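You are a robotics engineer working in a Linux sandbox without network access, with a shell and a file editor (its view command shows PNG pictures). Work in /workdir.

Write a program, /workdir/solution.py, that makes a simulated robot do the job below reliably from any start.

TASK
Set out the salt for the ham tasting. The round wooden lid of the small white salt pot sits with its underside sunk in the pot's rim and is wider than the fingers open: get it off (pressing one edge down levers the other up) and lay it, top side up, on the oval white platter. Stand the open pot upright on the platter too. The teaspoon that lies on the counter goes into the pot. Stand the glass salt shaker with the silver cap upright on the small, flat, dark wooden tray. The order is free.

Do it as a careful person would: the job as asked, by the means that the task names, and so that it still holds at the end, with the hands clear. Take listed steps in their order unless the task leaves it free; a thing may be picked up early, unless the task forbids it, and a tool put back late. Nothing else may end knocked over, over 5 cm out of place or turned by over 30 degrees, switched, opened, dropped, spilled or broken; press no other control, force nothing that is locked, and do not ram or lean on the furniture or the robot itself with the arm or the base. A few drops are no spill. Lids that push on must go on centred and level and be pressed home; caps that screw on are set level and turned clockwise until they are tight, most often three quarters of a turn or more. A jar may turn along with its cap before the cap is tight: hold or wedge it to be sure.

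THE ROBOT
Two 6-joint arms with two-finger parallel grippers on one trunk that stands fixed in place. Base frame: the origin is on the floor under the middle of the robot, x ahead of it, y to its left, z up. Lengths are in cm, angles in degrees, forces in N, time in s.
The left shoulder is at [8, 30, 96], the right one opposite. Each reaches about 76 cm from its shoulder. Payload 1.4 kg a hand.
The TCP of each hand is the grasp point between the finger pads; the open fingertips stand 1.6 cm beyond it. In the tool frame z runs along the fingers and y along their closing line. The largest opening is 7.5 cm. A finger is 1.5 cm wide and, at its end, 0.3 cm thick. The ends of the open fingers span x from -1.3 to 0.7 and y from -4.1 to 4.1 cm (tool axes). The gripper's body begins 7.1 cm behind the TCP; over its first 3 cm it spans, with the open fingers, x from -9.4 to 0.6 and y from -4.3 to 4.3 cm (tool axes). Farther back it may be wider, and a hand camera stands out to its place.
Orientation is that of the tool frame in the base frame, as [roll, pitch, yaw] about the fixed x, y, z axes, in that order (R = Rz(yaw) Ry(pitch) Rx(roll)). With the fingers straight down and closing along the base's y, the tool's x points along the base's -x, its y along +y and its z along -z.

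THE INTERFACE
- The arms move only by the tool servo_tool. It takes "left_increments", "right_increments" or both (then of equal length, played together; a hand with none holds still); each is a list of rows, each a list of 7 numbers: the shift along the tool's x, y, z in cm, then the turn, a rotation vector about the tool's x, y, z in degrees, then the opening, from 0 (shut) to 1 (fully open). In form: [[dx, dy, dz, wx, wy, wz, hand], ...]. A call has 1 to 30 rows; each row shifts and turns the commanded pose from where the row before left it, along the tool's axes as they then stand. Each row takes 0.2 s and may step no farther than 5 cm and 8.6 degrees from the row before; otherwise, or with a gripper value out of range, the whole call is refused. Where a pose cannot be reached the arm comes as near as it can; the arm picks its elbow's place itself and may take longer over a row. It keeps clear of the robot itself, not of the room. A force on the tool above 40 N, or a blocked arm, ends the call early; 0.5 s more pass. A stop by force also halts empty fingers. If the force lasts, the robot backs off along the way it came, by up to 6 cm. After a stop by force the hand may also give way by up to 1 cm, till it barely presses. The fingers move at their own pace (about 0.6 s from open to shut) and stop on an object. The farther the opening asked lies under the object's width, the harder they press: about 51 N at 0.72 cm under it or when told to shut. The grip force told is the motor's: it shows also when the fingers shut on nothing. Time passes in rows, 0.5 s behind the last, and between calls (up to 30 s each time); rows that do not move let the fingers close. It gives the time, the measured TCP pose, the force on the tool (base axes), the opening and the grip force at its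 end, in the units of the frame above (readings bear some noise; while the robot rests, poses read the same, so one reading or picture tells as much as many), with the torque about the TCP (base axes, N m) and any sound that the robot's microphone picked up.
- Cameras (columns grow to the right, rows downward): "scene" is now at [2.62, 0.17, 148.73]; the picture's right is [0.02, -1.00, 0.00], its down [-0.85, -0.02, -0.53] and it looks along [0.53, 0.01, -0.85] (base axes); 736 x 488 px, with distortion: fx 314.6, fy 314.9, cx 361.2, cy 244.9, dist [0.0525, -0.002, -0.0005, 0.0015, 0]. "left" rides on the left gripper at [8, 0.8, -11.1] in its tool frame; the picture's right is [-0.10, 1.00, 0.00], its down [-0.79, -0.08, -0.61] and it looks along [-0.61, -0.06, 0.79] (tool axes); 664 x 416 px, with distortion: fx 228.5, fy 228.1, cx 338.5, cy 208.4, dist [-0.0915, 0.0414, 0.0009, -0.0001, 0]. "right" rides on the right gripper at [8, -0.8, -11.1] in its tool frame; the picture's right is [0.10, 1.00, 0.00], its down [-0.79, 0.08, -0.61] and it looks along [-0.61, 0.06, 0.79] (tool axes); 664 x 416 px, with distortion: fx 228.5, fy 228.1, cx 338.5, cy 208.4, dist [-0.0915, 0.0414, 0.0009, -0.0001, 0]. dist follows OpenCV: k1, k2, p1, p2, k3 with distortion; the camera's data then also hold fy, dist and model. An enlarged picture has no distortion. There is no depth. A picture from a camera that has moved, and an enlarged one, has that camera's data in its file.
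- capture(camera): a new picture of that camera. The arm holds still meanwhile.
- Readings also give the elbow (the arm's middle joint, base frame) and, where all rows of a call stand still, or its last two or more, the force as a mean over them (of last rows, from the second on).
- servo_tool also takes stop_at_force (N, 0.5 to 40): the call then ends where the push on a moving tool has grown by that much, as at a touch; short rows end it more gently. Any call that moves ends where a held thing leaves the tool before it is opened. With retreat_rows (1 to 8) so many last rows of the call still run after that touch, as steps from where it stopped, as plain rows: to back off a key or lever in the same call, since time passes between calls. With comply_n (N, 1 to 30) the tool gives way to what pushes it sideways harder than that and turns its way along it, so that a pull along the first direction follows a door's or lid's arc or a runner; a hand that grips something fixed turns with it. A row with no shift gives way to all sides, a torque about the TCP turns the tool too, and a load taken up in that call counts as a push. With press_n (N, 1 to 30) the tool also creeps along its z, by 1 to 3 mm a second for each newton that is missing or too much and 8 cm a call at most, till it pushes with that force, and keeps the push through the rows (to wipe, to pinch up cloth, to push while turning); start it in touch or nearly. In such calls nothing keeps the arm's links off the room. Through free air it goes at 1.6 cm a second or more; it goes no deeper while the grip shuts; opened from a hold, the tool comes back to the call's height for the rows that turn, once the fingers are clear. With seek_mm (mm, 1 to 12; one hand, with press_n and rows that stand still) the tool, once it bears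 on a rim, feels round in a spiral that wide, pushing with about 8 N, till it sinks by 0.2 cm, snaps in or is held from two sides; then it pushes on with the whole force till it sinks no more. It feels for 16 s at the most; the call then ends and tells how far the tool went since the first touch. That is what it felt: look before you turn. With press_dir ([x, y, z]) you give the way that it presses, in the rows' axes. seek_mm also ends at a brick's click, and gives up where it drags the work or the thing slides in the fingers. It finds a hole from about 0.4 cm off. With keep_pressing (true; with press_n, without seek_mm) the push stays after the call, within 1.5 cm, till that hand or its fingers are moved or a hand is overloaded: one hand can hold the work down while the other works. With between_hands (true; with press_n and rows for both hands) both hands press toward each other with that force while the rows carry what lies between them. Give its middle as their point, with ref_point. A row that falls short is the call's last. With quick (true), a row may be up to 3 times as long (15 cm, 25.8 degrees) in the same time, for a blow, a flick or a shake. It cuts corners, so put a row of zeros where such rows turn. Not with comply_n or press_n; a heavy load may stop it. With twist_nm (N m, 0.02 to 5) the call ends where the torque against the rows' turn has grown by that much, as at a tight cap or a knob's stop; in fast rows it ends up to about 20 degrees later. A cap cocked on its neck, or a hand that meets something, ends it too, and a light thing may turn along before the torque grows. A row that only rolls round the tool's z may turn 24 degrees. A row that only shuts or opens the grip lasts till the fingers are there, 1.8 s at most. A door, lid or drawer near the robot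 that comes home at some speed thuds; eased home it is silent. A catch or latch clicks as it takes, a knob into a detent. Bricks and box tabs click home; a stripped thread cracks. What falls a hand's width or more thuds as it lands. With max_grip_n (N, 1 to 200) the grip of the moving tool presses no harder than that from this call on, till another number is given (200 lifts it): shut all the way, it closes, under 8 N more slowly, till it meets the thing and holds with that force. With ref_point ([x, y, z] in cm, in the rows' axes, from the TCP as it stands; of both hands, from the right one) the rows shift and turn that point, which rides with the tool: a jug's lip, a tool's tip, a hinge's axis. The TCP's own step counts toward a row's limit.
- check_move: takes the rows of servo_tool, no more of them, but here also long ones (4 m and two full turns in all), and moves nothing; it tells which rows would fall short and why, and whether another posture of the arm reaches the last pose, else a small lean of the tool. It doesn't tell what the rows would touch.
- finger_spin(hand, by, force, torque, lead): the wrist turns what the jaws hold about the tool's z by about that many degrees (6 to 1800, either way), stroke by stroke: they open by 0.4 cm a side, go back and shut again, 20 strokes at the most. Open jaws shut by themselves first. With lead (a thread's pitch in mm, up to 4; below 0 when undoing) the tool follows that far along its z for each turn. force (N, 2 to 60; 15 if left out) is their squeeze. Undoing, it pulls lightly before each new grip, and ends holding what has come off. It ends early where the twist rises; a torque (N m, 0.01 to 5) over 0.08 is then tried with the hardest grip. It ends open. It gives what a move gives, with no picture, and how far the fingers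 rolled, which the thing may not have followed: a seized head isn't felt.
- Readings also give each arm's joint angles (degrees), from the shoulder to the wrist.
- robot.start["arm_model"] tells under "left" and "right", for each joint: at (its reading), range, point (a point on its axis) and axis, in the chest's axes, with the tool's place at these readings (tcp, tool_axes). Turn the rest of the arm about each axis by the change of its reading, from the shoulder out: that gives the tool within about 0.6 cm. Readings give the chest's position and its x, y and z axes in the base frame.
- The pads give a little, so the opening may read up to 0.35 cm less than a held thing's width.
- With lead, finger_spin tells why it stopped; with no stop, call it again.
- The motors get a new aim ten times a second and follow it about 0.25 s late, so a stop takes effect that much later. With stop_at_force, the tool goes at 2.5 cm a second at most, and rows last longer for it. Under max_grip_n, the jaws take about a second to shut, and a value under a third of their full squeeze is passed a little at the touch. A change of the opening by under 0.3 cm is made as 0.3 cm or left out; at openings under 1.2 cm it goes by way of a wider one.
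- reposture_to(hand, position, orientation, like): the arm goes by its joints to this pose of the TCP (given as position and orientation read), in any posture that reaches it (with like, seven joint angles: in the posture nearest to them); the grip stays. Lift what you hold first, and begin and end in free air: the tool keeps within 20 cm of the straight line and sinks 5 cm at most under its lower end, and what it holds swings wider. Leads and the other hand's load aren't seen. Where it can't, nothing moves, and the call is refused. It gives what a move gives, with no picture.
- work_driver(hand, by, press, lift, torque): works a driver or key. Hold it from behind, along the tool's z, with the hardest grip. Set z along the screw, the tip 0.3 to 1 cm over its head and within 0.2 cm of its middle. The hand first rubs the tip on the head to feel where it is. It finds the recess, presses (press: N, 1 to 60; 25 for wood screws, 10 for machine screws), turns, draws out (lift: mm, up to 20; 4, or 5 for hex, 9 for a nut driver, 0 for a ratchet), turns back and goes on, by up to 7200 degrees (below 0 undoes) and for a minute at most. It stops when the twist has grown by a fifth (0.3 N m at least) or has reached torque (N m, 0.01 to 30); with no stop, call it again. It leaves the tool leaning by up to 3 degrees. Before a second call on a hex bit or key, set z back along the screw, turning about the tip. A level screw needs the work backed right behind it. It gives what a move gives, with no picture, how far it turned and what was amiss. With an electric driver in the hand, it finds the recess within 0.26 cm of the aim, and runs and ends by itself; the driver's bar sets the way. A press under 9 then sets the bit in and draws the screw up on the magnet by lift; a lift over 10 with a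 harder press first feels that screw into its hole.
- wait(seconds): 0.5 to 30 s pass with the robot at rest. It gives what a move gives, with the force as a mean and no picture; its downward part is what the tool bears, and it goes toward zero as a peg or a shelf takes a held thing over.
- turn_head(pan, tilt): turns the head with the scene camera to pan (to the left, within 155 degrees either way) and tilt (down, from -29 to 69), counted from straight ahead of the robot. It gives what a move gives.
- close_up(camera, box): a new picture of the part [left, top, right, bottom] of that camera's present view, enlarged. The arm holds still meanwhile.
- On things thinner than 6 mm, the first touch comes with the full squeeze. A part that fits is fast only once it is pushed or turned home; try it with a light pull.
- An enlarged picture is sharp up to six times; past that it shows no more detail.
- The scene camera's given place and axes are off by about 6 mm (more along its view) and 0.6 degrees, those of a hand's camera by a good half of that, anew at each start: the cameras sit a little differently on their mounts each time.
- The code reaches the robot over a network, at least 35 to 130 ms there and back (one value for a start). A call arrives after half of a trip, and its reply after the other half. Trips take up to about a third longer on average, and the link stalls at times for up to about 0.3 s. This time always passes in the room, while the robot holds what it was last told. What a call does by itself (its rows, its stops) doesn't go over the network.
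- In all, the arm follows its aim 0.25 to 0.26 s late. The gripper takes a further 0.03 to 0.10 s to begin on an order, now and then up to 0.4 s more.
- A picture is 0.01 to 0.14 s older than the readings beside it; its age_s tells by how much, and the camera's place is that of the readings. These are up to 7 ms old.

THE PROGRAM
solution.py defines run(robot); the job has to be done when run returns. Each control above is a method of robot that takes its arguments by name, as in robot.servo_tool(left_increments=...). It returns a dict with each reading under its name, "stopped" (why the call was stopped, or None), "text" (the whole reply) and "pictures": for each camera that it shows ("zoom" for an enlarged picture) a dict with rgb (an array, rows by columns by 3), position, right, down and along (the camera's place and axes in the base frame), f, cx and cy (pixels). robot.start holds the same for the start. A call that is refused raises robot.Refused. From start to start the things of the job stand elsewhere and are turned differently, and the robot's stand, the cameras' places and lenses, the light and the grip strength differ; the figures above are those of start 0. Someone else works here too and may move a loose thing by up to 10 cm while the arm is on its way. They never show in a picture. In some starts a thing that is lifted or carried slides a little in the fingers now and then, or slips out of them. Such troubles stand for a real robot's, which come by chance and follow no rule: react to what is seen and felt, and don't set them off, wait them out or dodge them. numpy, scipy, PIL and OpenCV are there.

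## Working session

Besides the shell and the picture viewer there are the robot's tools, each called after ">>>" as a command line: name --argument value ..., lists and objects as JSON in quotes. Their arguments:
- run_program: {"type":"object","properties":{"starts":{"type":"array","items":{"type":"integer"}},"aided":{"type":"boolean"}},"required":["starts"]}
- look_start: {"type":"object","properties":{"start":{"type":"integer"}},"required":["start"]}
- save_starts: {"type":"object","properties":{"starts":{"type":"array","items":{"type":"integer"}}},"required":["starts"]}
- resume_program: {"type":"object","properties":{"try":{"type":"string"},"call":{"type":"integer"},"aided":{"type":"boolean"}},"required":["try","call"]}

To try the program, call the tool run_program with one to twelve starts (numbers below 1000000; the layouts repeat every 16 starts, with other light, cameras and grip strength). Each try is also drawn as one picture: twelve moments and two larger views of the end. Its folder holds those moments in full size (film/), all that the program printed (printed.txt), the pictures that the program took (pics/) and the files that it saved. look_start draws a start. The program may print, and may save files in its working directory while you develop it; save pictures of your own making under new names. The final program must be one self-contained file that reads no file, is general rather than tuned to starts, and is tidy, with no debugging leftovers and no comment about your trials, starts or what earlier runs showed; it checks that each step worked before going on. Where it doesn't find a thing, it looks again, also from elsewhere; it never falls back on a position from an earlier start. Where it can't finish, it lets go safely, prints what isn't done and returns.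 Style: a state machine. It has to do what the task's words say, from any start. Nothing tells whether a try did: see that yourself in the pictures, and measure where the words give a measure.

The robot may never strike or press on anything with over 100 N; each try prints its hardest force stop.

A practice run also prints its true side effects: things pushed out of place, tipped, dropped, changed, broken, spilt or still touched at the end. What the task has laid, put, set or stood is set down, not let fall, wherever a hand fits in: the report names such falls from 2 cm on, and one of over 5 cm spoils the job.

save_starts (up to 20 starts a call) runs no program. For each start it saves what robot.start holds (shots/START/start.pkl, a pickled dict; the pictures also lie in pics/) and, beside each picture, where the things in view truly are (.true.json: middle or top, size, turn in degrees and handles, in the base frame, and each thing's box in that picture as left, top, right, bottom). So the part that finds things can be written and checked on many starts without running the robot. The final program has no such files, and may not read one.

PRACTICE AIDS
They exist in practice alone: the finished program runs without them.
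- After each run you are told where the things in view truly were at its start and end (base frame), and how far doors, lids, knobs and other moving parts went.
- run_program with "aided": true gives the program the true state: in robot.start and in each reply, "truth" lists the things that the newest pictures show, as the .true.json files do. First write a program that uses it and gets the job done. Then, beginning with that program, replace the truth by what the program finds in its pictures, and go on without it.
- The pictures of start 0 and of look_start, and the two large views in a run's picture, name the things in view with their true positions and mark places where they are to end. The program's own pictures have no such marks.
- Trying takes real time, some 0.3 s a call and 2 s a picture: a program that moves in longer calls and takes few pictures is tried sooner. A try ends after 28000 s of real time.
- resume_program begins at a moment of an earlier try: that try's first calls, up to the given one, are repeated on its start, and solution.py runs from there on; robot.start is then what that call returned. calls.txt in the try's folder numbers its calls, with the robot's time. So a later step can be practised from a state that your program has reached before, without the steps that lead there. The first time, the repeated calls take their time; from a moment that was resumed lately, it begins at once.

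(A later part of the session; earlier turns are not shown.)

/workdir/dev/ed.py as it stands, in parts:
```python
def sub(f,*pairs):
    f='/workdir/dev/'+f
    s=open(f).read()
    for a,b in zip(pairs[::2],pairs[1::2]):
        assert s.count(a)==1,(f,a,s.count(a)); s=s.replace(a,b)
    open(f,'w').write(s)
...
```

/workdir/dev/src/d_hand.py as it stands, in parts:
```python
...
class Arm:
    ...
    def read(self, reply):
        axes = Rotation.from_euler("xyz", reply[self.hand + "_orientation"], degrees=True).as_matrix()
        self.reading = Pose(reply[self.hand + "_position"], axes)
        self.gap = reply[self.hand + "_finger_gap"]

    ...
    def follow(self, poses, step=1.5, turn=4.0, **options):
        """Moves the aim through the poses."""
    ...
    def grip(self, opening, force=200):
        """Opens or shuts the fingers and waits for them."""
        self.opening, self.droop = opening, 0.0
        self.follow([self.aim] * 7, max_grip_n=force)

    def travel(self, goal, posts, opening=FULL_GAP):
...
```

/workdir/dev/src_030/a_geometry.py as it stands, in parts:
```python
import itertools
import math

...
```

```bash
cd /workdir/dev; cat src/g_job.py | head -420
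```

```text
# ---------------------------------------------------------------- the job

SNUGLY = [0.4, 0.2, 0.4, 3, 5, 3]
GRIP_WIDTHS = {"shaker": (3.6, 5.0), "lid": (0.8, 2.2), "spoon": (0.08, 1.3), "pot": (0.2, 1.8)}
SLIDES = {"shaker": 4.5, "pot": 1.5}  # how far these can slide down and still be held
TRIES = 8


class Job:
    """The state machine: every state is a method that returns the next one."""

    def __init__(self, robot):
        self.robot = robot
        self.arms = {hand: Arm(robot, hand) for hand in SIDE}
        self.head = Head(robot)
        self.things = {}
        self.tries = dict.fromkeys(GRIP_WIDTHS, 0)
        self.opening = FULL_GAP
        self.task = self.arm = self.plan = self.holding = self.held = self.home = None

    def run(self):
        fallbacks = {self.raise_hands: self.survey, self.put_back: self.set_down, self.set_down: self.withdraw,
                     self.withdraw: self.park, self.park: self.survey, self.survey: self.report}
        state = self.raise_hands
        while state:
            try:
                state = state()
            except (Setback, self.robot.Refused) as trouble:
                print(f"{state.__name__}: {trouble}")
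                trace("setback", self.task, None, None, None, 0, None, self)
                state = fallbacks.get(state, self.put_back)

    # ------------------------------------------------------------ shared moves

    def shape(self, name, eye):
        if name == "pot":
            return CLOSED_POT if lid_on_pot(self.things) else open_pot(eye)
        return {"lid": LID, "shaker": SHAKER, "spoon": STEEL_SPOON if self.holding else SPOON, "tray": TRAY,
                "platter": PLATTER}[name]

    def posts(self, *without):
        return posts_of(self.things, self.holding, *without)

    def sight(self, name, least, doubt=0.45):
        """Looks at a thing from the hand and takes the arm's bearings from it; tells whether it was there."""
        view, known = self.arm.look(), self.things[name]
        if self.holding:
            self.check_load(view)
        if name == "tray":
            view.keep_wood(known @ oval(17, 12, 0))
        shape = self.shape(name, known.inverse() @ view.camera.p)
        seen, share = view.find_known(shape, known, doubt)
        trace("sight", name, view, shape, seen, share, known, self)
        if share >= least:
            self.arm.align(seen, known)
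        return share >= least

    def approach(self, name, least, opening, stages):
        """Brings the empty hand up to a thing by stages, with a look before each."""
        self.opening = opening
        self.arm.travel(stages[0], self.posts(), opening)
        for index, stage in enumerate(stages[1:]):
            if not self.sight(name, least, 0.35 if index else 1.0):
                raise Setback(f"the {name} is not where it was seen")
            self.arm.go(stage, within=0.15)

    def take(self, pose=None):
        """Shuts the fingers on the thing, which has this pose, and lifts it."""
        self.arm.grip(0)
        self.holding, self.held = self.task, self.arm.pose.inverse() @ (pose or self.things[self.task])
        if self.task == "lid":
            self.held.p[1] = -0.8 * np.sign(self.held.R[1, 2])
        self.home = self.arm.reading @ self.held
        self.check_grip()
        self.arm.bear([self.arm.here.moved(2 * UP)], 0.6)
        self.check_load(self.arm.look())

    def take_off_counter(self, grasp):
        """Feels for the counter with the fingertips and takes the thing from just above it."""
        self.arm.lower(grasp, 1.8, 0.7)
        self.arm.shift(0.5 * UP)
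        self.take()

    def check_grip(self):
        narrowest, widest = GRIP_WIDTHS[self.holding]
        if not narrowest < self.arm.gap < widest:
            raise Setback(f"the {self.holding} is not in the fingers")

    def load(self):
        """The shape of what the hand holds, in the tool frame."""
        return [(self.held @ points, tint) for points, tint in self.shape(self.holding, np.zeros(3))]

    def check_load(self, view):
        """Sees how the load sits in the fingers, and leaves it out of the view."""
        self.check_grip()
        camera, view.camera = view.camera, self.arm.pose.inverse() @ view.camera
        slid, share = view.fit(self.load(), ORIGIN, SNUGLY)
        if share < 0.85 and self.holding in SLIDES:
            slides = [Pose(-drop * self.arm.pose.R[2], rotation(turn)) for turn in lattice((5, 15, 5), 5)
                      for drop in np.arange(0, SLIDES[self.holding] + 1, 1.5)]
            other, better = view.find(self.load(), slides, (0.9, 0, 0.9), SNUGLY, 6, 0.3)
            if better > share + 0.08:
                slid, share = other, better
        trace("held", self.holding, view, self.load(), slid, share, ORIGIN, self)
        if share > 0.58:
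            self.held = slid @ self.held
        view.hide(self.load(), ORIGIN)
        view.camera = camera

    def steady(self):
        """Whether the load still sits in the fingers as it did."""
        before = self.held
        self.check_grip()
        if self.holding in SLIDES:
            self.check_load(self.arm.look())
        distance, angle = before.apart(self.held)
        return distance < 1.0 and angle < 10

    def carry(self, goal, above=0.0):
        """Carries the load until the hand is above the pose that the goal gives; plans anew when the load slides."""
        for _ in range(TRIES):
            points = np.vstack([points[::3] for points, _ in self.load()])
            if self.arm.carry(goal().moved(above * UP), self.posts(), points, self.holding == "pot", self.steady):
                return
        raise Setback(f"the {self.holding} keeps sliding")

    def at_home(self):
        """The hand's pose with which the load is where it was taken."""
        return self.arm.freed(self.home @ self.held.inverse())

    def bring_to(self, name, least, lookout):
        """Carries the load to where the hand sees the thing that is to take it; finds that anew if it has moved."""
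        self.carry(lookout)
        if not self.sight(name, least):
            self.carry(self.at_home, 3.0)
            found = self.head.survey(self.things, [name])
            if name not in found:
                raise Setback(f"the {name} is not to be seen")
            self.things[name] = found[name]
            self.carry(lookout)
            self.sight(name, least)

    def standing_on(self, spot, planned):
        """The hand's pose, near the planned one, with which the load stands upright on the spot."""
        hand = self.arm.hand
        R = spin(2, outward(hand, spot) - outward(hand, (planned @ self.held).p)) @ planned.R
        axis = np.cross(R @ self.held.R[:, 2], UP)
        for share in (1, 0.7, 0.4, 0):
            righted = rotation(share * np.degrees(axis)) @ R
            pose = Pose(spot - righted @ self.held.p, righted)
            if ease(hand, [pose, pose.moved(5 * UP)], self.arm.gap, self.posts("tray", "spoon")) > 0.15:
                break
        return pose

    def let_go(self):
        self.arm.grip(self.opening)
        if self.holding:
            self.things[self.holding], self.holding = self.arm.pose @ self.held, None

    # ------------------------------------------------------------ states

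    def raise_hands(self):
        for hand, arm in self.arms.items():
            clear = [min(arm.aim.p[0], 28) - 2, arm.aim.p[1], COUNTER + 18]
            arm.follow([Pose(clear, tool(outward(hand, arm.aim.p) / 2, 60))], 3, 6)
            arm.park([])
            arm.look()
        return self.survey

    def park(self):
        self.arm.park(self.posts())
        return self.survey

    def survey(self):
        """Looks over the counter and picks the next thing to do; what keeps failing is tried later and differently."""
        self.things = self.head.survey(self.things)
        trace("survey", None, None, None, None, 0, None, self)
        steps = {"shaker": (plan_shaker, self.take_shaker), "lid": (plan_lid, self.take_lid),
                 "spoon": (plan_spoon, self.take_spoon), "pot": (plan_pot, self.take_pot)}
        if toppled(self.things.get("shaker", ORIGIN)):
            steps["shaker"] = plan_righting, self.take_toppled_shaker
        for name in sorted(undone(self.things), key=lambda name: self.tries[name] // 3):
            if self.tries[name] < TRIES and ready_for(name, self.things):
                planner, state = steps[name]
                self.plan = planner(self.things, max(0, self.tries[name] - 1))[1]
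                if self.plan:
                    self.task, self.arm = name, self.arms[self.plan[0]]
                    self.tries[name] += 1
                    return state
        return self.report

    def report(self):
        left = undone(self.things).values()
        print("Not done: " + "; ".join(left) if left else "The salt is set out.")

    def take_shaker(self):
        grasp = self.plan[1]
        self.approach("shaker", 0.52, FULL_GAP, [grasp.backed(9), grasp.backed(4), grasp])
        self.take()
        return self.stand_shaker

    def stand_shaker(self):
        def place():
            return self.standing_on(self.things["tray"].p + TRAY_TOP * UP, self.plan[2])

        self.bring_to("tray", 0.6, lambda: place().moved(2.2 * UP - 4 * level(bearing(place().R[:, 2]))))
        if not self.arm.lower(place(), 1.8):
            raise Setback("nothing bears the shaker")
        self.arm.shift(0.4 * UP)
        return self.withdraw

    def take_toppled_shaker(self):
        grasp = self.plan[1]
        stages = [grasp.backed(6).moved(3 * UP), grasp.moved(4.5 * UP), grasp.moved(2.6 * UP)]
        self.approach("shaker", 0.52, FULL_GAP, stages)
        self.take_off_counter(grasp)
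        return self.right_shaker

    def right_shaker(self):
        def place():
            return self.plan[2] @ self.held.inverse()

        self.carry(place, 2.6)
        if not self.arm.lower(place(), 2.5):
            raise Setback("nothing bears the shaker")
        self.arm.shift(0.4 * UP)
        return self.withdraw

    def take_lid(self):
        """Slides the lower fingertip up the pot's wall, levers the lid's near edge up and grips it."""
        _, roll, heading, _, _ = self.plan
        foot, ahead = self.things["pot"].p, level(heading)

        def at(radius, height, pitch=HOOK_PITCH, gap=LID_GAP):
            return lid_pose(foot, heading, pitch, roll, radius, height, gap)

        self.approach("pot", 0.66, LID_GAP, [at(11, 7), at(8.2, 5.2), at(7.0, 4.9)])
        self.arm.follow([at(5.5, 4.9)], 0.4)
        self.arm.follow([at(5.5, 7.3)], 0.25)
        self.arm.follow([at(2.6, 7.3)], 0.35)
        self.arm.follow([at(2.6, 7.6, LID_PITCH)], 0.35, 2.5)
        self.take(Pose(foot + 0.6 * ahead + 7.3 * UP, spin(2, heading) @ spin(1, LID_PITCH)))
        return self.lay_lid

    def lay_lid(self):
        """Sets the lid's far edge down, then eases the near one down the withdrawing finger."""
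        _, roll, _, heading, end = self.plan

        def spot():
            return platter_spot(self.things["platter"], end, LID_OFF_MIDDLE)

        def place():
            R = tool(heading, LID_PITCH, roll)
            return Pose(spot() + 1.7 * UP - R @ self.held.p, R)

        self.bring_to("platter", 0.55, lambda: place().moved(4 * UP - 5 * level(heading)))
        self.arm.lower(place(), 0.5, within=0.4)
        self.arm.grip(LID_GAP)
        self.holding, middle = None, spot()
        way_out = (30, 4.4, 1.0), (LEAVE_PITCH, 5.4, 0.4), (LEAVE_PITCH, 7.6, 1.0), (LEAVE_PITCH, 12, 7)
        for pitch, radius, height in way_out:
            self.arm.follow([lid_pose(middle, heading, pitch, roll, radius, height)], 0.4 if radius < 10 else 1.0, 2.5)
        self.things["lid"] = Pose(middle)
        return self.park

    def take_spoon(self):
        _, grasp, _, gap = self.plan
        self.approach("spoon", 0.5, gap, [grasp.backed(6), grasp.moved(2.8 * UP), grasp.moved(2.6 * UP)])
        self.take_off_counter(grasp)
        return self.dip_spoon

    def dip_spoon(self):
        dip = self.plan[2]

        def place():
            return spoon_dipped(self.things["pot"].p, *dip) @ self.held.inverse()

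        self.bring_to("pot", 0.52, lambda: place().moved(6 * UP + 3 * level(dip[0])))
        self.arm.lower(place(), 0.6, 0.4)
        return self.withdraw

    def take_pot(self):
        grasp = self.plan[1]
        stages = [grasp.backed(9).moved(UP), grasp.backed(6).moved(2 * UP), grasp.moved(4.6 * UP)]
        self.approach("pot", 0.62, POT_GAP, stages)
        self.arm.go(grasp.moved(2.2 * UP), 0.7, 0.3)
        self.arm.go(grasp, 0.5, 0.3)
        self.take()
        return self.stand_pot

    def stand_pot(self):
        def place():
            return self.standing_on(pot_spot(self.things), self.plan[2])

        self.bring_to("platter", 0.55, lambda: place().moved(5 * UP - 8 * level(bearing(place().R[:, 2]))))
        self.carry(place, 2.6)
        if not self.arm.lower(place(), 2.0, 1.3, 0.7):
            raise Setback("nothing bears the pot")
        return self.withdraw

    def put_back(self):
        """After a setback, returns a thing that is still held to where it was taken."""
        if not self.holding or self.arm.gap < GRIP_WIDTHS[self.holding][0]:
            return self.withdraw
        self.carry(self.at_home, 2.6)
        self.arm.lower(self.at_home(), 1.5)
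        return self.withdraw

    def set_down(self):
        """Lowers a thing that cannot be put back until something bears it."""
        if self.arm.gap > GRIP_WIDTHS[self.holding][0]:
            self.arm.lower(self.arm.here.moved(-2.6 * UP), 15)
        return self.withdraw

    def withdraw(self):
        """Opens the fingers and takes them off the thing."""
        self.let_go()
        ahead = self.arm.aim.R[:, 2]
        clear = self.arm.aim.moved({"lid": -5 * level(bearing(ahead)), "pot": 4.6 * UP}.get(self.task, -3 * ahead))
        self.arm.follow([clear, clear.backed(6 if self.task == "shaker" else 4)], 1.0)
        return self.park


def run(robot):
    Job(robot).run()
```

```bash
cd /workdir; ls; ls tries 2>/dev/null | tail -30; d=$(ls -d */033*114* 2>/dev/null); echo $d; ls $d; sed -n 168,184p $d/calls.txt | cut -c1-400; cat $d/printed.txt
```

```text
dev
pics
runs
shots
solution.py
start0
runs/033_start114
calls.txt
film
film.png
pics
printed.txt
solution.py
168 265.1 s servo_tool
169 266.4 s servo_tool
170 267.6 s servo_tool
171 268.9 s servo_tool
172 270.1 s servo_tool
173 271.4 s servo_tool
174 272.6 s servo_tool
175 274.5 s servo_tool
176 280.7 s servo_tool
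177 280.8 s close_up
178 290.1 s close_up
withdraw: the left arm stopped: left hand out of reach, approached as far as the arm can
The salt is set out.
```

```bash
cd /workdir/dev; cat build.py ed.py stub.sh brief.sh verdict.py; cat src/b_arm.py
```

```text
import glob,re,sys
HEAD='''"""Sets out the salt: the shaker onto the tray, the lid and the open pot onto the platter, the spoon into the pot.

The head camera finds the things by fitting their outlines. Before each grasp and each setting down, the hand's
camera measures the arm against the thing itself. After every step the counter is surveyed anew, and the next
state is chosen from what is seen there.
"""
'''
text=''.join(open(f).read() for f in sorted(glob.glob('/workdir/dev/src/*.py')))
text=''.join(l for l in text.splitlines(True) if not re.match(r'\s*trace(_head)?\(',l))
open('/workdir/solution.py','w').write(HEAD+text)
open('/workdir/dev/built.py','w').write(HEAD+text)
print(len(text.splitlines()),'lines; longest',max(map(len,text.splitlines())))
def sub(f,*pairs):
    f='/workdir/dev/'+f
    s=open(f).read()
    for a,b in zip(pairs[::2],pairs[1::2]):
        assert s.count(a)==1,(f,a,s.count(a)); s=s.replace(a,b)
    open(f,'w').write(s)
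def cut(f,a,b,new):
    f='/workdir/dev/'+f
    s=open(f).read(); i=s.index(a); j=s.index(b,i) if b else len(s); open(f,'w').write(s[:i]+new+s[j:])
printf "import sys; sys.path.insert(0,'/workdir/dev')\nimport lib\nrun=lib.debug_run\n" > /workdir/solution.py
#!/bin/bash
# setbacks, weak fits and the verdict of the newest (or given) runs
n=${1:-$(ls /workdir/runs | tail -1 | cut -c1-3)}
for d in /workdir/runs/${n}*; do echo "== $(basename $d)"; grep -v '^$' $d/printed.txt | grep -E '^[a-zA-Z_]+( done)?:|setback|TILT|sound|sight.* q0\.[0-4]|Not done|NO-|Trace|Error' | cut -c1-${2:-150}; done; true
from lib import *
import os
# verdict.py prefix: judges dev runs by their last truth
for d in sorted(glob.glob(f'../runs/{sys.argv[1]}*')):
    D=pickle.load(open(d+'/trace.pkl','rb')); T={n:np.array(D['calls'][-1][3][m]['centre']) for n,m in NAMES.items()}
    tilt=lambda m:max((c[3][m] or {}).get('tilt',0) for c in D['calls'])
    print(os.path.basename(d),'lid z%.1f pot z%.1f spoon z%.1f shaker z%.1f off%.1f'%(T['lid'][2],T['pot'][2],T['spoon'][2],T['shaker'][2],np.linalg.norm((T['shaker']-T['tray'])[:2])),'gap %.1f'%np.linalg.norm((T['lid']-T['pot'])[:2]),'max tilt pot %d shaker %d'%(tilt('salt bowl'),tilt('salt shaker')))
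# ---------------------------------------------------------------- the arms

SIDE = {"left": 1, "right": -1}
FULL_GAP = 7.5
TIP = 1.5
UPPER_ARM, FOREARM, FOREARM_KINK, WRIST_LINK = 26.4, 25.22, 13.76, 7.4
REACH_MARGIN = 0.6
WRIST_IN_TOOL = np.array([-4.4, 0.0, -16.63])
TOOL_AHEAD = np.array([[0.0, 0.0, 1.0], [0.0, 1.0, 0.0], [-1.0, 0.0, 0.0]])
# Joints: swing, shoulder, elbow, wrist pitch, wrist yaw, wrist roll.
JOINT_LOW = np.array([-100.0, -80.0, 14.0, -88.0, -88.0, -118.0])
JOINT_HIGH = np.array([100.0, 118.0, 175.0, 88.0, 88.0, 118.0])
# Balls (x, y, z, radius) in the tool frame that cover a finger and the rest of the hand.
FINGER_BALLS = np.array([[-0.3, 0.1, 0.7, 0.8], [-0.7, 0.2, -1.5, 1.2], [-1.2, 0.3, -4.0, 1.6],
                         [-4.5, 0.3, -5.3, 1.6], [0.0, 1.0, -5.8, 1.4], [-7.8, 0.8, -6.5, 1.3]])
HAND_BALLS = np.array([[x, y, -8.7, 2.1] for x in (-1.2, -4.4, -7.6) for y in (-2.5, 2.5)]
                      + [[-4.4, 0, -12.5, 3.4], [-4.4, 0, -16.6, 4.0],
                         [2.0, 0, -11.8, 1.0], [5.0, 0, -11.8, 1.0], [8.3, 0, -11.8, 2.0]])


def tool(heading, pitch, roll=0.0):
    """Tool axes for fingers that point along the heading and down by the pitch.

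    With no roll they close sideways and the camera is under them.
    """
    return spin(2, heading) @ spin(1, pitch) @ spin(0, roll) @ TOOL_AHEAD


def shoulder(hand):
    return np.array([6.0, 30.0 * SIDE[hand], 96.0])


def joints_at(hand, pose):
    """The joint angles for a tool pose, and the reach in cm that is left over."""
    wrist = pose @ WRIST_IN_TOOL - shoulder(hand)
    swing = bearing(wrist)
    R = spin(2, -swing) @ pose.R
    pitch = math.atan2(-R[2, 2], R[0, 2])
    yaw = math.degrees(math.asin(np.clip(R[1, 2], -1, 1)))
    roll = math.degrees(math.atan2(R[1, 0], R[1, 1]))
    out = math.hypot(wrist[0], wrist[1]) - 2 - WRIST_LINK * math.cos(pitch)
    up = wrist[2] + WRIST_LINK * math.sin(pitch)
    span = math.hypot(out, up)
    bend = math.acos(np.clip((span ** 2 - UPPER_ARM ** 2 - FOREARM ** 2) / (2 * UPPER_ARM * FOREARM), -1, 1))
    lean = math.atan2(out, up) - math.atan2(FOREARM * math.sin(bend), UPPER_ARM + FOREARM * math.cos(bend))
    lean, elbow = math.degrees(lean), math.degrees(bend) + FOREARM_KINK
    q = np.array([swing, lean, elbow, math.degrees(pitch) - lean - elbow + 90, yaw, roll])
    return q, UPPER_ARM + FOREARM - REACH_MARGIN - span


def arm_points(hand, q):
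    """Elbow, end of the forearm and middle of the wrist."""
    angles = np.radians([q[1], q[1] + q[2] - FOREARM_KINK, q[1] + q[2] + q[3]])
    lengths = np.array([UPPER_ARM, FOREARM, WRIST_LINK])
    out, up = 2 + np.cumsum(lengths * np.sin(angles)), np.cumsum(lengths * np.cos(angles))
    return shoulder(hand) + np.outer(out, level(q[0])) + np.outer(up, UP)


def pose_at(hand, q):
    R = spin(2, q[0]) @ spin(1, q[1] + q[2] + q[3] - 90) @ spin(2, q[4]) @ spin(0, q[5]) @ TOOL_AHEAD
    return Pose(arm_points(hand, q)[2] - R @ WRIST_IN_TOOL, R)


def joint_room(hand, pose):
    """Degrees left to the nearest joint stop; negative where the pose is out of reach."""
    q, spare = joints_at(hand, pose)
    return min(np.min(q - JOINT_LOW), np.min(JOINT_HIGH - q), 4 * spare)


def outward(hand, point):
    return bearing(point - shoulder(hand))


def within_reach(hand, pose):
    """The pose with its tool turned no more than the arm needs to get there."""
    if joint_room(hand, pose) > 1:
        return pose
    roll = np.clip(joints_at(hand, pose)[0][5], -100, 100)
    easy = Pose(pose.p, tool(outward(hand, pose.p), 20, roll))
    turned_poses = (pose.toward(easy, share) for share in np.arange(0.02, 1, 0.02))
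    return next((other for other in turned_poses if joint_room(hand, other) > 1), pose)


def balls_at(hand, pose, gap):
    """Centres and radii of balls that cover the arm; the fingers' come first."""
    finger = FINGER_BALLS + [0, gap / 2, 0, 0]
    local = np.vstack([finger, finger * [1, -1, 1, 1], HAND_BALLS])
    elbow, forearm_end, wrist = arm_points(hand, joints_at(hand, pose)[0])
    links = np.vstack([(wrist + forearm_end) / 2, np.linspace(forearm_end, elbow, 7),
                       np.linspace(elbow, shoulder(hand), 6)[1:-1]])
    return np.vstack([pose @ local[:, :3], links]), np.r_[local[:, 3], np.full(len(links), 4.2)]


def room_around(centres, radii, posts):
    """The least distance from balls to posts (x, y, radius, top)."""
    if not len(posts):
        return np.inf
    posts = np.asarray(posts)[:, None]
    beside = np.linalg.norm(centres[:, :2] - posts[..., :2], axis=-1) - posts[..., 2]
    above = centres[:, 2] - posts[..., 3]
    return np.min(np.hypot(np.maximum(beside, 0), np.maximum(above, 0)) - radii)


def clearance(hand, pose, gap, posts, touching=False, fingers=True):
    """The least distance from the arm to the counter and the posts. Touching fingers may come near the counter."""
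    centres, radii = balls_at(hand, pose, gap)
    first = 2 * len(FINGER_BALLS)
    low = (centres[:, 2] - radii)[first if touching or not fingers else 0:]
    part = slice(0 if fingers else first, None)
    return min(np.min(low) - COUNTER, room_around(centres[part], radii[part], posts))


def joint_path(hand, postures):
    """Tool poses along straight lines in joint space, without the first."""
    out = []
    for a, b in zip(postures, postures[1:]):
        n = math.ceil(np.max(np.abs(b - a) * [1.6, 1.6, 1.2, 1, 1, 0.8]) / 5)
        out += [pose_at(hand, a + (b - a) * (i + 1) / n) for i in range(n)]
    return out
```

```bash
cd /workdir/dev; head -20 src/a_geometry.py; python - <<'E'
from ed import *
sub('src/d_hand.py','''        """Opens or shuts the fingers and waits for them."""
        self.opening, self.droop = opening, 0.0
        self.follow([self.aim] * 7, max_grip_n=force)
''','''        """Opens or shuts the fingers and waits for them; their gap, not the arm, tells how that went."""
        self.opening, self.droop = opening, 0.0
        with contextlib.suppress(Setback):
            self.follow([self.aim] * 7, max_grip_n=force)
''')
sub('src/a_geometry.py','import itertools\n','import contextlib\nimport itertools\n')
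E
python build.py; cp /workdir/solution.py solution_040.py; python -m pyflakes /workdir/solution.py 2>&1 | head; python -c "import ast;ast.parse(open('/workdir/solution.py').read())"; grep -n -i -E "trace|start [0-9]|trial|debug|open\(" /workdir/solution.py
```

```text
import itertools
import math

import cv2
import numpy as np
from scipy.spatial.transform import Rotation

UP = np.array([0.0, 0.0, 1.0])
COUNTER = 90.0


# ---------------------------------------------------------------- geometry

def unit(v):
    return v / np.linalg.norm(v)


def level(degrees):
    """The level unit vector with this bearing."""
    a = math.radians(degrees)
1398 lines; longest 120
python3.13: No module named pyflakes
81:        cosine = (np.trace(self.R.T @ other.R) - 1) / 2
```

```bash
cd /workdir/dev; cat src/e_plan.py
```

```text
# ---------------------------------------------------------------- choosing grasps

TRAY_TOP, WELL, SALT_LEVEL = 0.9, 0.6, 2.0
LID_GAP, HOOK_PITCH, LID_PITCH, LEAVE_PITCH = 4.0, 25.0, 15.0, 40.0
LID_OFF_MIDDLE, POT_OFF_MIDDLE = (7.5, 0.0), (5.5, 1.5)
# Grips on the spoon: place on the handle, opening, cost.
SPOON_GRIPS = ((-1.2, 3.0, 0.0), (-1.2, 2.0, 0.3), (-3.2, 2.0, 0.4), (0.6, 2.0, 0.4))
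POT_GAP, WALL_LEAN = 3.6, 8.0
SHAKER_AXIS = np.outer((1.5, 5, 8.5, 11.7), UP)


def posts_of(things, *without):
    """Upright cylinders (x, y, radius, top) that cover the things."""
    sizes = {"pot": (6.3, 6.0), "lid": (6.3, 1.8), "tray": (6.0, TRAY_TOP)}
    posts = []
    for name, pose in things.items():
        if name in without:
            continue
        if name == "platter":
            posts += [(x, y, 1.8, z) for x, y, z in pose @ oval(32.6, 21.4, 2.7, count=32)]
            posts += [(x, y, 9.0, z) for x, y, z in pose @ [[-5.5, 0, 1.3], [5.5, 0, 1.3]]]
        elif name == "shaker":
            posts += [(x, y, 2.4, z + 2.3) for x, y, z in pose @ SHAKER_AXIS]
        elif name == "spoon":
            if "pot" in without and spoon_in_pot(things):
                continue
            posts += [(x, y, 1.2, z + 0.3) for x, y, z in pose @ [[x, 0, 1] for x in (-6, -3, 0, 3, 6)]]
        else:
            posts.append((*pose.p[:2], sizes[name][0], pose.p[2] + sizes[name][1]))
    return posts


def ease(hand, poses, gap, posts, ample=12):
    """1 where the arm has ample room at all the poses, 0 and less where it has none."""
    room = min(joint_room(hand, pose) for pose in poses) / ample
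    if room <= 0:
        return room
    return min(1.0, room, min(clearance(hand, pose, gap, posts, touching=True) for pose in poses) / 3)


def best(options, rank=0):
    """Of options (ease, cost, choice) the best one or, by its rank, a close runner-up, as (merit, choice)."""
    usable = [(room - cost, choice) for room, cost, choice in options if room > 0.15 and cost < np.inf]
    usable.sort(key=lambda option: -option[0])
    close = [option for option in usable if option[0] > usable[0][0] - 0.5]
    return close[rank % len(close)] if close else (-np.inf, None)


def lid_pose(middle, heading, pitch, roll, radius, height, gap=LID_GAP):
    """The hand on its side, with its lower fingertip at this radius and height from the middle."""
    R = tool(heading, pitch, roll)
    return Pose(middle - radius * level(heading) + height * UP - R @ [0, -np.sign(roll) * gap / 2, TIP], R)


def rim_pose(foot, heading, pitch, side):
    """The hand astride the pot's wall on its left (side 1) or right (side -1)."""
    return Pose(foot, spin(2, heading)) @ Pose([0.5, 5.45 * side, 3.8], spin(0, -WALL_LEAN * side) @ tool(0, pitch))


def platter_spot(platter, end, offset):
    """A place in the platter's well, offset toward its left (end 1) or right (end -1) end and toward the robot."""
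    return platter @ (np.sign(platter.R[1, 0]) * np.array([end * offset[0], offset[1], 0])) + WELL * UP


def pot_spot(things):
    """The pot's place on the platter, toward the end where the lid is not."""
    end = -1 if things["lid"].p[1] > things["platter"].p[1] else 1
    return platter_spot(things["platter"], end, POT_OFF_MIDDLE)


def plan_shaker(things, rank=0):
    shaker, spot, posts = things["shaker"].p, things["tray"].p + TRAY_TOP * UP, posts_of(things, "shaker")

    def options():
        for hand, pitch in itertools.product(SIDE, (30, 36, 42, 48)):
            def at(foot, back):
                for turn in (0, 20, -20, 40, -40, 60, -60):
                    pose = Pose(foot + 8 * UP, tool(outward(hand, foot) + turn, pitch))
                    room = ease(hand, [pose, pose.backed(back), pose.moved(4 * UP)], FULL_GAP, posts)
                    yield room, abs(turn) / 200, pose
            (taking, grasp), (setting, place) = best(at(shaker, 9)), best(at(spot, 8))
            yield 1, 2 - taking - setting + abs(pitch - 42) / 100, (hand, grasp, place)
    return best(options(), rank)


def free_spots(things, posts, near):
    """The best free places within the part of the counter that the things span."""
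    places = np.array([pose.p for pose in things.values()])
    (front, right, _), (_, left, _) = places.min(0) + 3, places.max(0) - 3
    spots = [np.array([x, y, COUNTER]) for x in front + np.arange(0, 13, 4) for y in np.arange(right, left, 4)]
    spots.sort(key=lambda spot: np.linalg.norm(spot - near) / 8 - min(8, room_around(spot[None], 0.0, posts)))
    return spots[:8]


def plan_righting(things, rank=0):
    """A toppled shaker is stood on a free spot. Where its cap lies out of reach for that, it is first turned round."""
    shaker, posts, others = things["shaker"], posts_of(things, "shaker"), posts_of(things, "shaker", "tray")
    lying = shaker @ ON_ITS_SIDE.inverse()
    ends = [Pose(spot, spin(2, turn)) for spot in free_spots(things, posts, lying.p) for turn in range(0, 360, 20)]
    ends += [end @ ON_ITS_SIDE for end in ends if end.R[0, 0] < min(0.2, lying.R[0, 0] - 0.3)]
    ends = [end for end in ends if room_around(end @ SHAKER_AXIS, 2.4, posts) > 1]

    def grasps():
        pitches = (48, 56, 64, 72, 108, 116, 124)
        for hand, way, pitch, lean in itertools.product(SIDE, (0, 180), pitches, (0, 8, -8, 16, -16)):
            grasp = lying @ Pose([0.5, 0, 2.0 + abs(lean) / 18], spin(2, way) @ spin(0, lean) @ tool(0, pitch))
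            room = ease(hand, [grasp, grasp.backed(3), grasp.moved(4 * UP)], FULL_GAP, others, 7)
            if room > 0.15:
                from_foot = grasp.R[:, 2] @ lying.R[:, 0] > 0
                yield room, (lean / 25) ** 2 + 2 * from_foot, hand, grasp

    def settings(hand, grasp):
        grip, posture = shaker.inverse() @ grasp, joints_at(hand, grasp)[0]
        for end in ends:
            pose = end @ grip
            swing = np.max(np.abs(joints_at(hand, pose)[0] - posture))
            room = ease(hand, [pose, pose.backed(6), pose.moved(4 * UP)], FULL_GAP, posts, 7)
            yield room, swing / 300 + toppled(end) * (2 + end.R[0, 2] / 2), end

    def options():
        for room, cost, hand, grasp in sorted(grasps(), key=lambda grasp: grasp[1] - grasp[0])[:16]:
            setting, end = best(settings(hand, grasp))
            yield room, cost + 1 - setting, (hand, grasp, end)
    return best(options(), rank)


def plan_pot(things, rank=0):
    foot, spot, posts = things["pot"].p, pot_spot(things), posts_of(things, "pot")
    handle = things["spoon"] @ [-7, 0, 0] - foot if spoon_in_pot(things) else None

    def options():
        for hand, pitch, side in itertools.product(SIDE, (32, 36, 41, 47, 55), (1, -1)):
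            def at(point, taking):
                for turn in (0, 20, -20, 40, -40):
                    heading = outward(hand, point) + turn
                    pose = rim_pose(point, heading, pitch, side)
                    room = ease(hand, [pose, pose.moved(4 * UP), pose.backed(8)], POT_GAP, posts)
                    if taking and handle is not None:
                        room = min(room, (abs(wrap(bearing(handle) - heading - 105 * side)) - 50) / 35)
                    yield room, abs(turn) / 200, pose
            (taking, grasp), (setting, place) = best(at(foot, True)), best(at(spot, False))
            yield 1, 2 - taking - setting + abs(pitch - 50) / 100, (hand, grasp, place)
    return best(options(), rank)


def plan_lid(things, rank=0):
    foot, posts = things["pot"].p, posts_of(things, "pot", "lid")

    def options():
        for end in (1, -1):
            spot = platter_spot(things["platter"], end, LID_OFF_MIDDLE)
            later = plan_pot(dict(things, lid=Pose(spot)))[0]
            for hand, roll in itertools.product(SIDE, (90, -90)):
                def hooks():
                    for turn in (0, 15, -15, 30, -30, 45, -45):
                        heading = outward(hand, foot) + turn
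                        poses = [lid_pose(foot, heading, pitch, roll, radius, height) for pitch, radius, height in
                                 ((HOOK_PITCH, 11, 7), (HOOK_PITCH, 6, 4.5), (LID_PITCH, 3, 7))]
                        yield ease(hand, poses, LID_GAP, posts), abs(turn) / 200 + abs(heading) / 400, heading

                def lays():
                    for turn in (0, 15, -15, 30, -30):
                        heading = outward(hand, spot) + turn
                        poses = [lid_pose(spot, heading, pitch, roll, radius, height) for pitch, radius, height in
                                 ((LID_PITCH, 3, 7), (LEAVE_PITCH, 5, 3), (LEAVE_PITCH, 12, 7))]
                        others = posts_of(things, "platter", "lid")
                        yield ease(hand, poses, LID_GAP, others), abs(turn) / 200 + abs(heading) / 400, heading
                (taking, hook), (setting, lay) = best(hooks()), best(lays())
                yield 1, 2 - taking - setting - max(later, -3) / 2, (hand, roll, hook, lay, end)
    return best(options(), rank)


def spoon_dipped(foot, heading, dip, roll):
    """The spoon with its bowl on the salt, pointing along the heading, and its handle over the rim."""
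    R = spin(2, heading) @ spin(1, dip) @ spin(0, roll)
    return Pose(foot + 2.6 * level(heading) + SALT_LEVEL * UP - R @ [7, 0, 0.8], R)


def spoon_leaning(foot, heading, reach):
    """The spoon at rest on the pot's rim, with its tip so far beyond the pot's middle."""
    R = spin(2, heading) @ spin(1, math.degrees(math.atan2(4.4, reach + 5.5)))
    return Pose(foot + reach * level(heading) + 1.6 * UP - R @ [7, 0, 0.8], R)


def spoon_in_pot(things):
    if not {"spoon", "pot"} <= set(things):
        return False
    return np.linalg.norm((things["spoon"] @ [4.7, 0, 0.9] - things["pot"].p)[:2]) < 4.8


def plan_spoon(things, rank=0):
    """The fingers must close nearly level, or the flat handle rolls over between them."""
    spoon, foot = things["spoon"], things["pot"].p
    posts, others = posts_of(things, "spoon", "tray"), posts_of(things, "spoon", "pot")
    pot = [(*foot[:2], 6.0, foot[2] + POT_HEIGHT)]

    def grasps():
        leans = (0, 5, -5, 10, -10, 14, -14)
        for hand, way, pitch, lean in itertools.product(SIDE, (0, 180), range(45, 130, 10), leans):
            R = spin(2, way) @ spin(0, lean) @ tool(0, pitch)
            for place, gap, cost in SPOON_GRIPS:
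                grasp = spoon @ Pose([place, 0, 0.35] - TIP * R[:, 2] + 0.6 * abs(R[2, 0]) * UP, R)
                room = ease(hand, [grasp, grasp.moved(1.5 * UP)], gap, posts, 7)
                if room > 0.15:
                    room = min(room, clearance(hand, within_reach(hand, grasp.backed(6)), gap, posts) / 3)
                    yield room, cost + (lean / 16) ** 2 + abs(pitch - 85) / 200, hand, grasp, gap

    def dips(hand, grasp, gap):
        grip, twist = spoon.inverse() @ grasp, joints_at(hand, grasp)[0][5]
        for choice in itertools.product(range(0, 360, 20), (38, 50), (0, 20, -20, 40, -40)):
            pose = spoon_dipped(foot, *choice) @ grip
            room = ease(hand, [pose, pose.moved(3 * UP)], gap, others)
            if room > 0.15:
                room = min(room, clearance(hand, pose, gap, pot, fingers=False) / 2)
                sideways = abs(math.sin(math.radians(choice[0] - outward(hand, foot))))
                turn = abs(joints_at(hand, pose)[0][5] - twist)
                yield room, turn / 600 + sideways / 8 + (choice[1] - 38) / 100 + (choice[2] / 45) ** 2, choice

    def options():
        for room, cost, hand, grasp, gap in sorted(grasps(), key=lambda grasp: grasp[1] - grasp[0]):
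            setting, dip = best(dips(hand, grasp, gap))
            if dip:
                yield room, cost + 1 - setting, (hand, grasp, dip, gap)
    return best(itertools.islice(options(), 25), 4 * rank)


def toppled(pose):
    return pose.tilt() > 60


def shaker_on_tray(things):
    if not {"shaker", "tray"} <= set(things) or toppled(things["shaker"]):
        return False
    return np.linalg.norm((things["shaker"].p - things["tray"].p)[:2]) < 2.5


def lid_on_pot(things):
    return {"lid", "pot"} <= set(things) and np.linalg.norm(things["lid"].p - things["pot"].p - LID_SEAT * UP) < 1.5


def on_platter(things, name, share):
    if name not in things or "platter" not in things:
        return False
    x, y, _ = things["platter"].inverse() @ things[name].p
    return math.hypot(x / 18, y / 12.4) < share


def undone(things):
    """What is still to do, by the name of the thing to move."""
    done = {"shaker": shaker_on_tray(things),
            "lid": on_platter(things, "lid", 0.65) and not lid_on_pot(things),
            "spoon": spoon_in_pot(things),
            "pot": on_platter(things, "pot", 0.6)}
    words = {"shaker": "the shaker is not on the tray", "lid": "the lid is not on the platter",
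             "spoon": "the spoon is not in the pot", "pot": "the pot is not on the platter"}
    return {name: words[name] for name in words if not done[name]}


def ready_for(name, things):
    """Whether all that the step needs has been found and the steps before it are done."""
    needed = {"shaker": {"tray"}, "lid": {"pot", "platter"}, "spoon": {"pot"}, "pot": {"lid", "platter"}}[name]
    return needed | {name} <= set(things) and (name == "shaker" or lid_on_pot(things) == (name == "lid"))
```

```bash
cd /workdir/dev; cat src/f_head.py src/b2_shapes.py
```

```text
# ---------------------------------------------------------------- finding the things from the head

STANDING, LYING, ASLANT = [1, 1, 1, 0, 0, 0], [1, 1, 0.7, 0, 0, 10], [1, 1, 1, 6, 6, 0]
SURE = 0.85
BASES = {"platter": (36.0, 24.8, WELL), "tray": (13.1, 8.2, TRAY_TOP)}


def scan(view, shape, middle, before, freedom, step, turns=(0,)):
    """The best fit near the earlier pose or, failing that, anywhere on the counter around the middle."""
    fits = [view.find(shape, [before], (1.5, 1.5, 0), freedom, 2)] if before else []
    if not fits or fits[0][1] < SURE:
        tiles = [Pose(middle + [x, y, 0], spin(2, turn))
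                 for x, y, turn in itertools.product((-12, 12), (-36, -12, 12, 36), turns)]
        starts = view.search(shape, tiles, lattice((12, 12, 0), step), 0.75 * step, 6, whole=True)
        fits += [view.fit(shape, view.fit(shape, start, freedom)[0], freedom) for start in starts]
    return max(fits, key=lambda fit: fit[1], default=(None, 0.0))


def slid_to(view, pose, height):
    """The pose moved along its line of sight to the height, and set level."""
    ray = pose.p - view.camera.p
    return Pose(view.camera.p + ray * (height - view.camera.p[2]) / ray[2], spin(2, bearing(pose.R[:, 0])))


def smooth_on_salt(view, pot):
    """How many square centimetres of the grainy salt something smooth covers."""
    salt, scale = np.zeros(view.usable.shape, np.uint8), view.scale(pot.p)
    points, _ = open_pot(view.camera.p - pot.p, 3.3, 1.4)[0]
    cv2.fillConvexPoly(salt, cv2.convexHull(view.project(pot @ points).astype(np.int32)), 1)
    lightness = view.maps[..., 0]
    grain = cv2.GaussianBlur(np.abs(lightness - cv2.GaussianBlur(lightness, (0, 0), 0.1 * scale)), (0, 0), 0.2 * scale)
    grain = grain[salt > 0]
    return np.sum(grain < 0.45 * np.percentile(grain, 80)) / scale ** 2 if len(grain) else 0.0


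def spoon_within(view, pot):
    """The spoon, if its bowl lies on the salt or its handle leans on the pot's rim."""
    eye = view.camera.p - pot.p
    seen, _ = view.find(open_pot(eye), [pot], (0.6, 0.6, 0), STANDING, 2)
    bowl = smooth_on_salt(view, seen)
    view.hide(open_pot(eye, 4.2, 1.6)[:1], seen, 2)
    leaning = [spoon_leaning(seen.p, heading, reach) for heading in range(0, 360, 8) for reach in (1.5, 3.5)]
    spoon, share = view.find(HANDLE, leaning, (1.5, 1.5, 0), [0.6, 0.6, 0.4, 4, 4, 5], 10, 0.35)
    trace_head("dipped", view, HANDLE, spoon, share, 0.55)
    if share > 0.55:
        return {"spoon": spoon.moved(pot.p - seen.p)}
    return {"spoon": spoon_leaning(pot.p, bearing(spoon.R[:, 0]), 2.5)} if bowl > 1.2 else {}


def scan_for_platter(view, middle, before):
    """Finds the platter; its size in the picture tells how far the camera's place is off along its view."""
    pose, share = scan(view, PLATTER, middle, before, LYING, 1.5, range(0, 180, 20))
    if pose:
        heights = [slid_to(view, pose, COUNTER + height) for height in (-2, 0, 2)]
        pose, share = view.find(PLATTER, heights, (1, 1, 0), [1, 1, 1.5, 0, 0, 10], 4, 0.25)
    trace_head("platter", view, PLATTER, pose, share, 0.6)
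    if share < 0.6:
        return None
    along = view.camera.R[:, 2]
    shift = along * (COUNTER - pose.p[2]) / along[2]
    view.camera = view.camera.moved(shift)
    return pose.moved(shift)


class Survey:
    """The things in one picture from the head. What has been found is left out of the search for the rest."""

    def __init__(self, view, middle, before):
        self.view, self.middle, self.seen = view, middle, {}
        self.before = {name: pose for name, pose in before.items() if not toppled(pose)}
        platter = scan_for_platter(view, middle, before.get("platter"))
        upright = self.look_for("shaker", SHAKER, 0.55, STANDING, 0.6)
        closed = self.look_for("pot", CLOSED_POT, 0.65, STANDING, 0.8)
        if not closed:
            self.look_for_open_pot()
            self.look_for("lid", LID[:1], 0.65, ASLANT, 0.8)
        spoon, share = scan(view, SPOON, middle, self.before.get("spoon"), LYING, 0.65, range(0, 360, 10))
        self.note("spoon", SPOON, spoon, share, 0.7)
        self.faint = {"spoon": slid_to(view, spoon, COUNTER)} if share > 0.58 else {}
        lying = not upright and self.look_for("shaker", LYING_SHAKER, 0.55, LYING, 0.6, range(0, 360, 10))
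        if platter:
            self.seen["platter"] = platter
            view.keep_wood(platter @ oval(44, 33, 0))
            self.look_for("tray", TRAY, 0.58, LYING, 0.6, range(0, 180, 15))
        self.things = {name: self.at_rest(name) for name in self.seen}
        if closed:
            self.things["lid"] = self.things["pot"].moved(LID_SEAT * UP)
        if lying:
            self.things["shaker"] = slid_to(view, self.seen["shaker"], COUNTER) @ ON_ITS_SIDE

    def at_rest(self, name):
        """The pose of a thing on what bears it: the platter, the tray or the counter."""
        for base, (length, width, top) in BASES.items():
            if base in self.seen and name not in BASES:
                pose = slid_to(self.view, self.seen[name], COUNTER + top)
                x, y, _ = slid_to(self.view, self.seen[base], COUNTER).inverse() @ pose.p
                if math.hypot(x / length, y / width) < 0.45:
                    return pose
        return slid_to(self.view, self.seen[name], COUNTER)

    def look_for(self, name, shape, least, *search):
        return self.note(name, shape, *scan(self.view, shape, self.middle, self.before.get(name), *search), least)

    def look_for_open_pot(self):
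        """The open pot's looks depend on where it stands, so the counter is searched in small tiles."""
        def shape(pose):
            return open_pot(self.view.camera.p - pose.p)

        tiles = [Pose(self.middle + [x, y, 0]) for x in (-18, -6, 6, 18) for y in (-36, -12, 12, 36)]
        starts = [start for tile in tiles
                  for start in self.view.search(shape(tile), [tile], lattice((6, 12, 0), 0.7), 0.5, 1, whole=True)]
        pose, share = max((self.view.fit(shape(start), start, STANDING) for start in starts), key=lambda fit: fit[1])
        self.note("pot", shape(pose), pose, share, 0.55)

    def note(self, name, shape, pose, share, least):
        trace_head(name, self.view, shape, pose, share, least)
        if share >= least:
            self.view.hide(shape, pose, 2)
            self.seen[name] = pose
        return share >= least


class Head:
    def __init__(self, robot):
        self.robot, self.pan, self.wide = robot, None, None

    def turn(self, pan):
        if self.pan is None or abs(pan - self.pan) > 6:
            self.robot.turn_head(pan=float(pan), tilt=48)
            self.pan, self.wide = pan, View(self.robot.capture(camera="scene")["pictures"]["scene"], 85)

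    def enlarge(self, point, reach):
        """A picture of what lies within the reach before and behind the point, and half as much again aside."""
        size = np.array(self.wide.rgb.shape[1::-1])
        half = np.minimum(np.array([1.5, 1]) * reach * self.wide.scale(point), size / 2)
        corner = np.clip(self.wide.project(point) - half, 0, size - 2 * half)
        box = [int(value) for value in (*corner, *(corner + 2 * half))]
        return View(self.robot.close_up(camera="scene", box=box)["pictures"]["zoom"], 85)

    def find_platter(self):
        for pan in (0, -30, 30):
            self.turn(pan)
            platter = scan_for_platter(self.wide, 62 * level(pan) + COUNTER * UP, None)
            if platter:
                return platter
        return None

    def survey(self, before, wanted=THINGS):
        """Finds the things anew; for a wanted one that is missing it looks farther to both sides.

        A spoon that shows only faintly, as it does over the counter's edge, counts where no better one is found.
        """
        platter, things, faint = before.get("platter") or self.find_platter(), {}, {}
        for aside, reach in ((0, 28), (16, 24), (-16, 24)) if platter else ():
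            middle = platter.p + [-12, aside - 8, 0]
            self.turn(bearing(middle))
            seen = Survey(self.enlarge(middle, reach), middle, before)
            things, faint = {**seen.things, **things}, {**seen.faint, **faint}
            if "pot" in things and "spoon" not in things and not lid_on_pot(things):
                things.update(spoon_within(self.enlarge(things["pot"].p + 4 * UP, 10), things["pot"]))
            if set(wanted) <= set(things):
                break
        return {**faint, **things}


# ---------------------------------------------------------------- the things

# A tint weighs the steps of lightness, warmth, redness and lightness either way, from inside an outline to outside.
PALE = np.array([1.0, -20.0, 0.0, 0.0])
WHITE = np.array([0.0, -20.0, 0.0, 6.0])
METAL = np.array([0.0, -22.0, 0.0, 2.0])
STEEL = np.array([0.0, -15.0, 0.0, 4.0])
GREY = np.array([0.0, -15.0, 0.0, 8.0])
GLASS = np.array([4.0, -20.0, 0.0, 0.0])
ORANGE = np.array([0.0, 30.0, 0.0, 1.0])
REDDISH = np.array([0.0, 0.0, 60.0, 5.0])
BLACK = np.array([-4.0, 0.0, 0.0, 0.0])


def oval(length, width, z, x=0.0, power=2.0, count=48):
    a = np.linspace(0, 2 * np.pi, count, endpoint=False)
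    c, s = np.cos(a), np.sin(a)
    reach = (np.abs(c) ** power + np.abs(s) ** power) ** (-1 / power)
    return np.c_[x + length / 2 * reach * c, width / 2 * reach * s, np.full(count, z)]


def turned(*profile):
    return np.vstack([oval(2 * radius, 2 * radius, z) for radius, z in profile])


def strip(*sections):
    return np.array([[x, side * width / 2, z] for x, width, z in sections for side in (1, -1)])


THINGS = ("platter", "tray", "shaker", "lid", "spoon", "pot")
# A shape is a list of convex parts (points, tint), the upper ones first. Its origin is the middle of its foot.
POT_HEIGHT, LID_SEAT = 6.0, 5.6
LID = [(turned((6.11, 0.38), (6.2, 0.52), (6.2, 1.28), (6.0, 1.6)), ORANGE), (turned((5.3, 0), (5.3, 0.4)), ORANGE)]
POT = [(turned((2.86, 0), (3.84, 0.5), (4.59, 1.2), (5.07, 2.2), (5.65, 3.5), (5.99, 5), (5.91, 6)), WHITE)]
CLOSED_POT = [(LID[0][0] + LID_SEAT * UP, ORANGE)] + POT
PLATTER = [(np.vstack([oval(36, 24.8, 2.7, count=96), oval(35.8, 24.6, 2.5, count=96), oval(19, 13, 0)]), PALE)]
TRAY = [(np.vstack([oval(13.1, 8.2, 0.75, power=2.6), oval(12.85, 7.95, 0.5, power=2.6)]), REDDISH)]
SHAKER = [(turned((2.25, 11.1), (2.23, 12.4), (2.05, 13.3), (1.2, 13.8), (0.3, 14)), STEEL),
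          (turned((1.63, 0.32), (2.06, 0.72), (2.06, 8.2)), GLASS)]
ON_ITS_SIDE = Pose([-7, 0, 2.15], spin(1, 90))
LYING_SHAKER = [(ON_ITS_SIDE @ points, tint) for points, tint in SHAKER]
SPOON = [(oval(4.54, 2.87, 0.92, x=4.73), METAL), (strip((2.7, 0.52, 1.25), (0.5, 0.45, 1.29)), METAL),
         (strip((0.5, 0.45, 1.29), (-2.5, 0.75, 0.7)), METAL),
         (strip((-2.5, 0.75, 0.7), (-6.6, 0.99, 0.25), (-7, 0.55, 0.25)), METAL)]
STEEL_SPOON = [(points, STEEL) for points, _ in SPOON]
HANDLE = [(points, GREY) for points, _ in SPOON[1:]]
FINGER = [np.array([[0.59, 0, 1.55], [0.59, 0.28, 1.55], [0.8, 0.64, -1.37], [-0.42, 0, 1.55], [-2.03, 0, -0.72]]),
          np.array([[0.8, 0.64, -1.37], [0.84, 2.12, -5.02], [1.33, 1.97, -6.34], [-5.78, 0, -6], [-2.03, 0, -0.72],
                    [0.8, 0, -1.37]])]
PALM = [(np.array(list(itertools.product((-9.4, 1.4), (-7.5, 7.5), (-6.1, -9.0)))), BLACK)]


def fingers(gap):
    return [((part + [0, gap / 2, 0]) * [1, side, 1], BLACK) for side in (1, -1) for part in FINGER]


def open_pot(eye, radius=3.7, height=1.2, mouth=5.5):
    """The pot with as much of its dark salt as shows over the rim from the eye's place in the pot's frame."""
    def within(points, z, limit):
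        crossing = eye + (points - eye) * (z - eye[2]) / (points[:, 2:] - eye[2])
        return points[np.linalg.norm(crossing[:, :2], axis=1) < limit]

    if eye[2] < POT_HEIGHT + 3:
        return POT
    salt = np.vstack([within(turned((radius, height)), POT_HEIGHT, mouth),
                      within(turned((mouth, POT_HEIGHT)), height, radius)])
    return [(salt, BLACK)] + POT if len(salt) > 15 else POT
```

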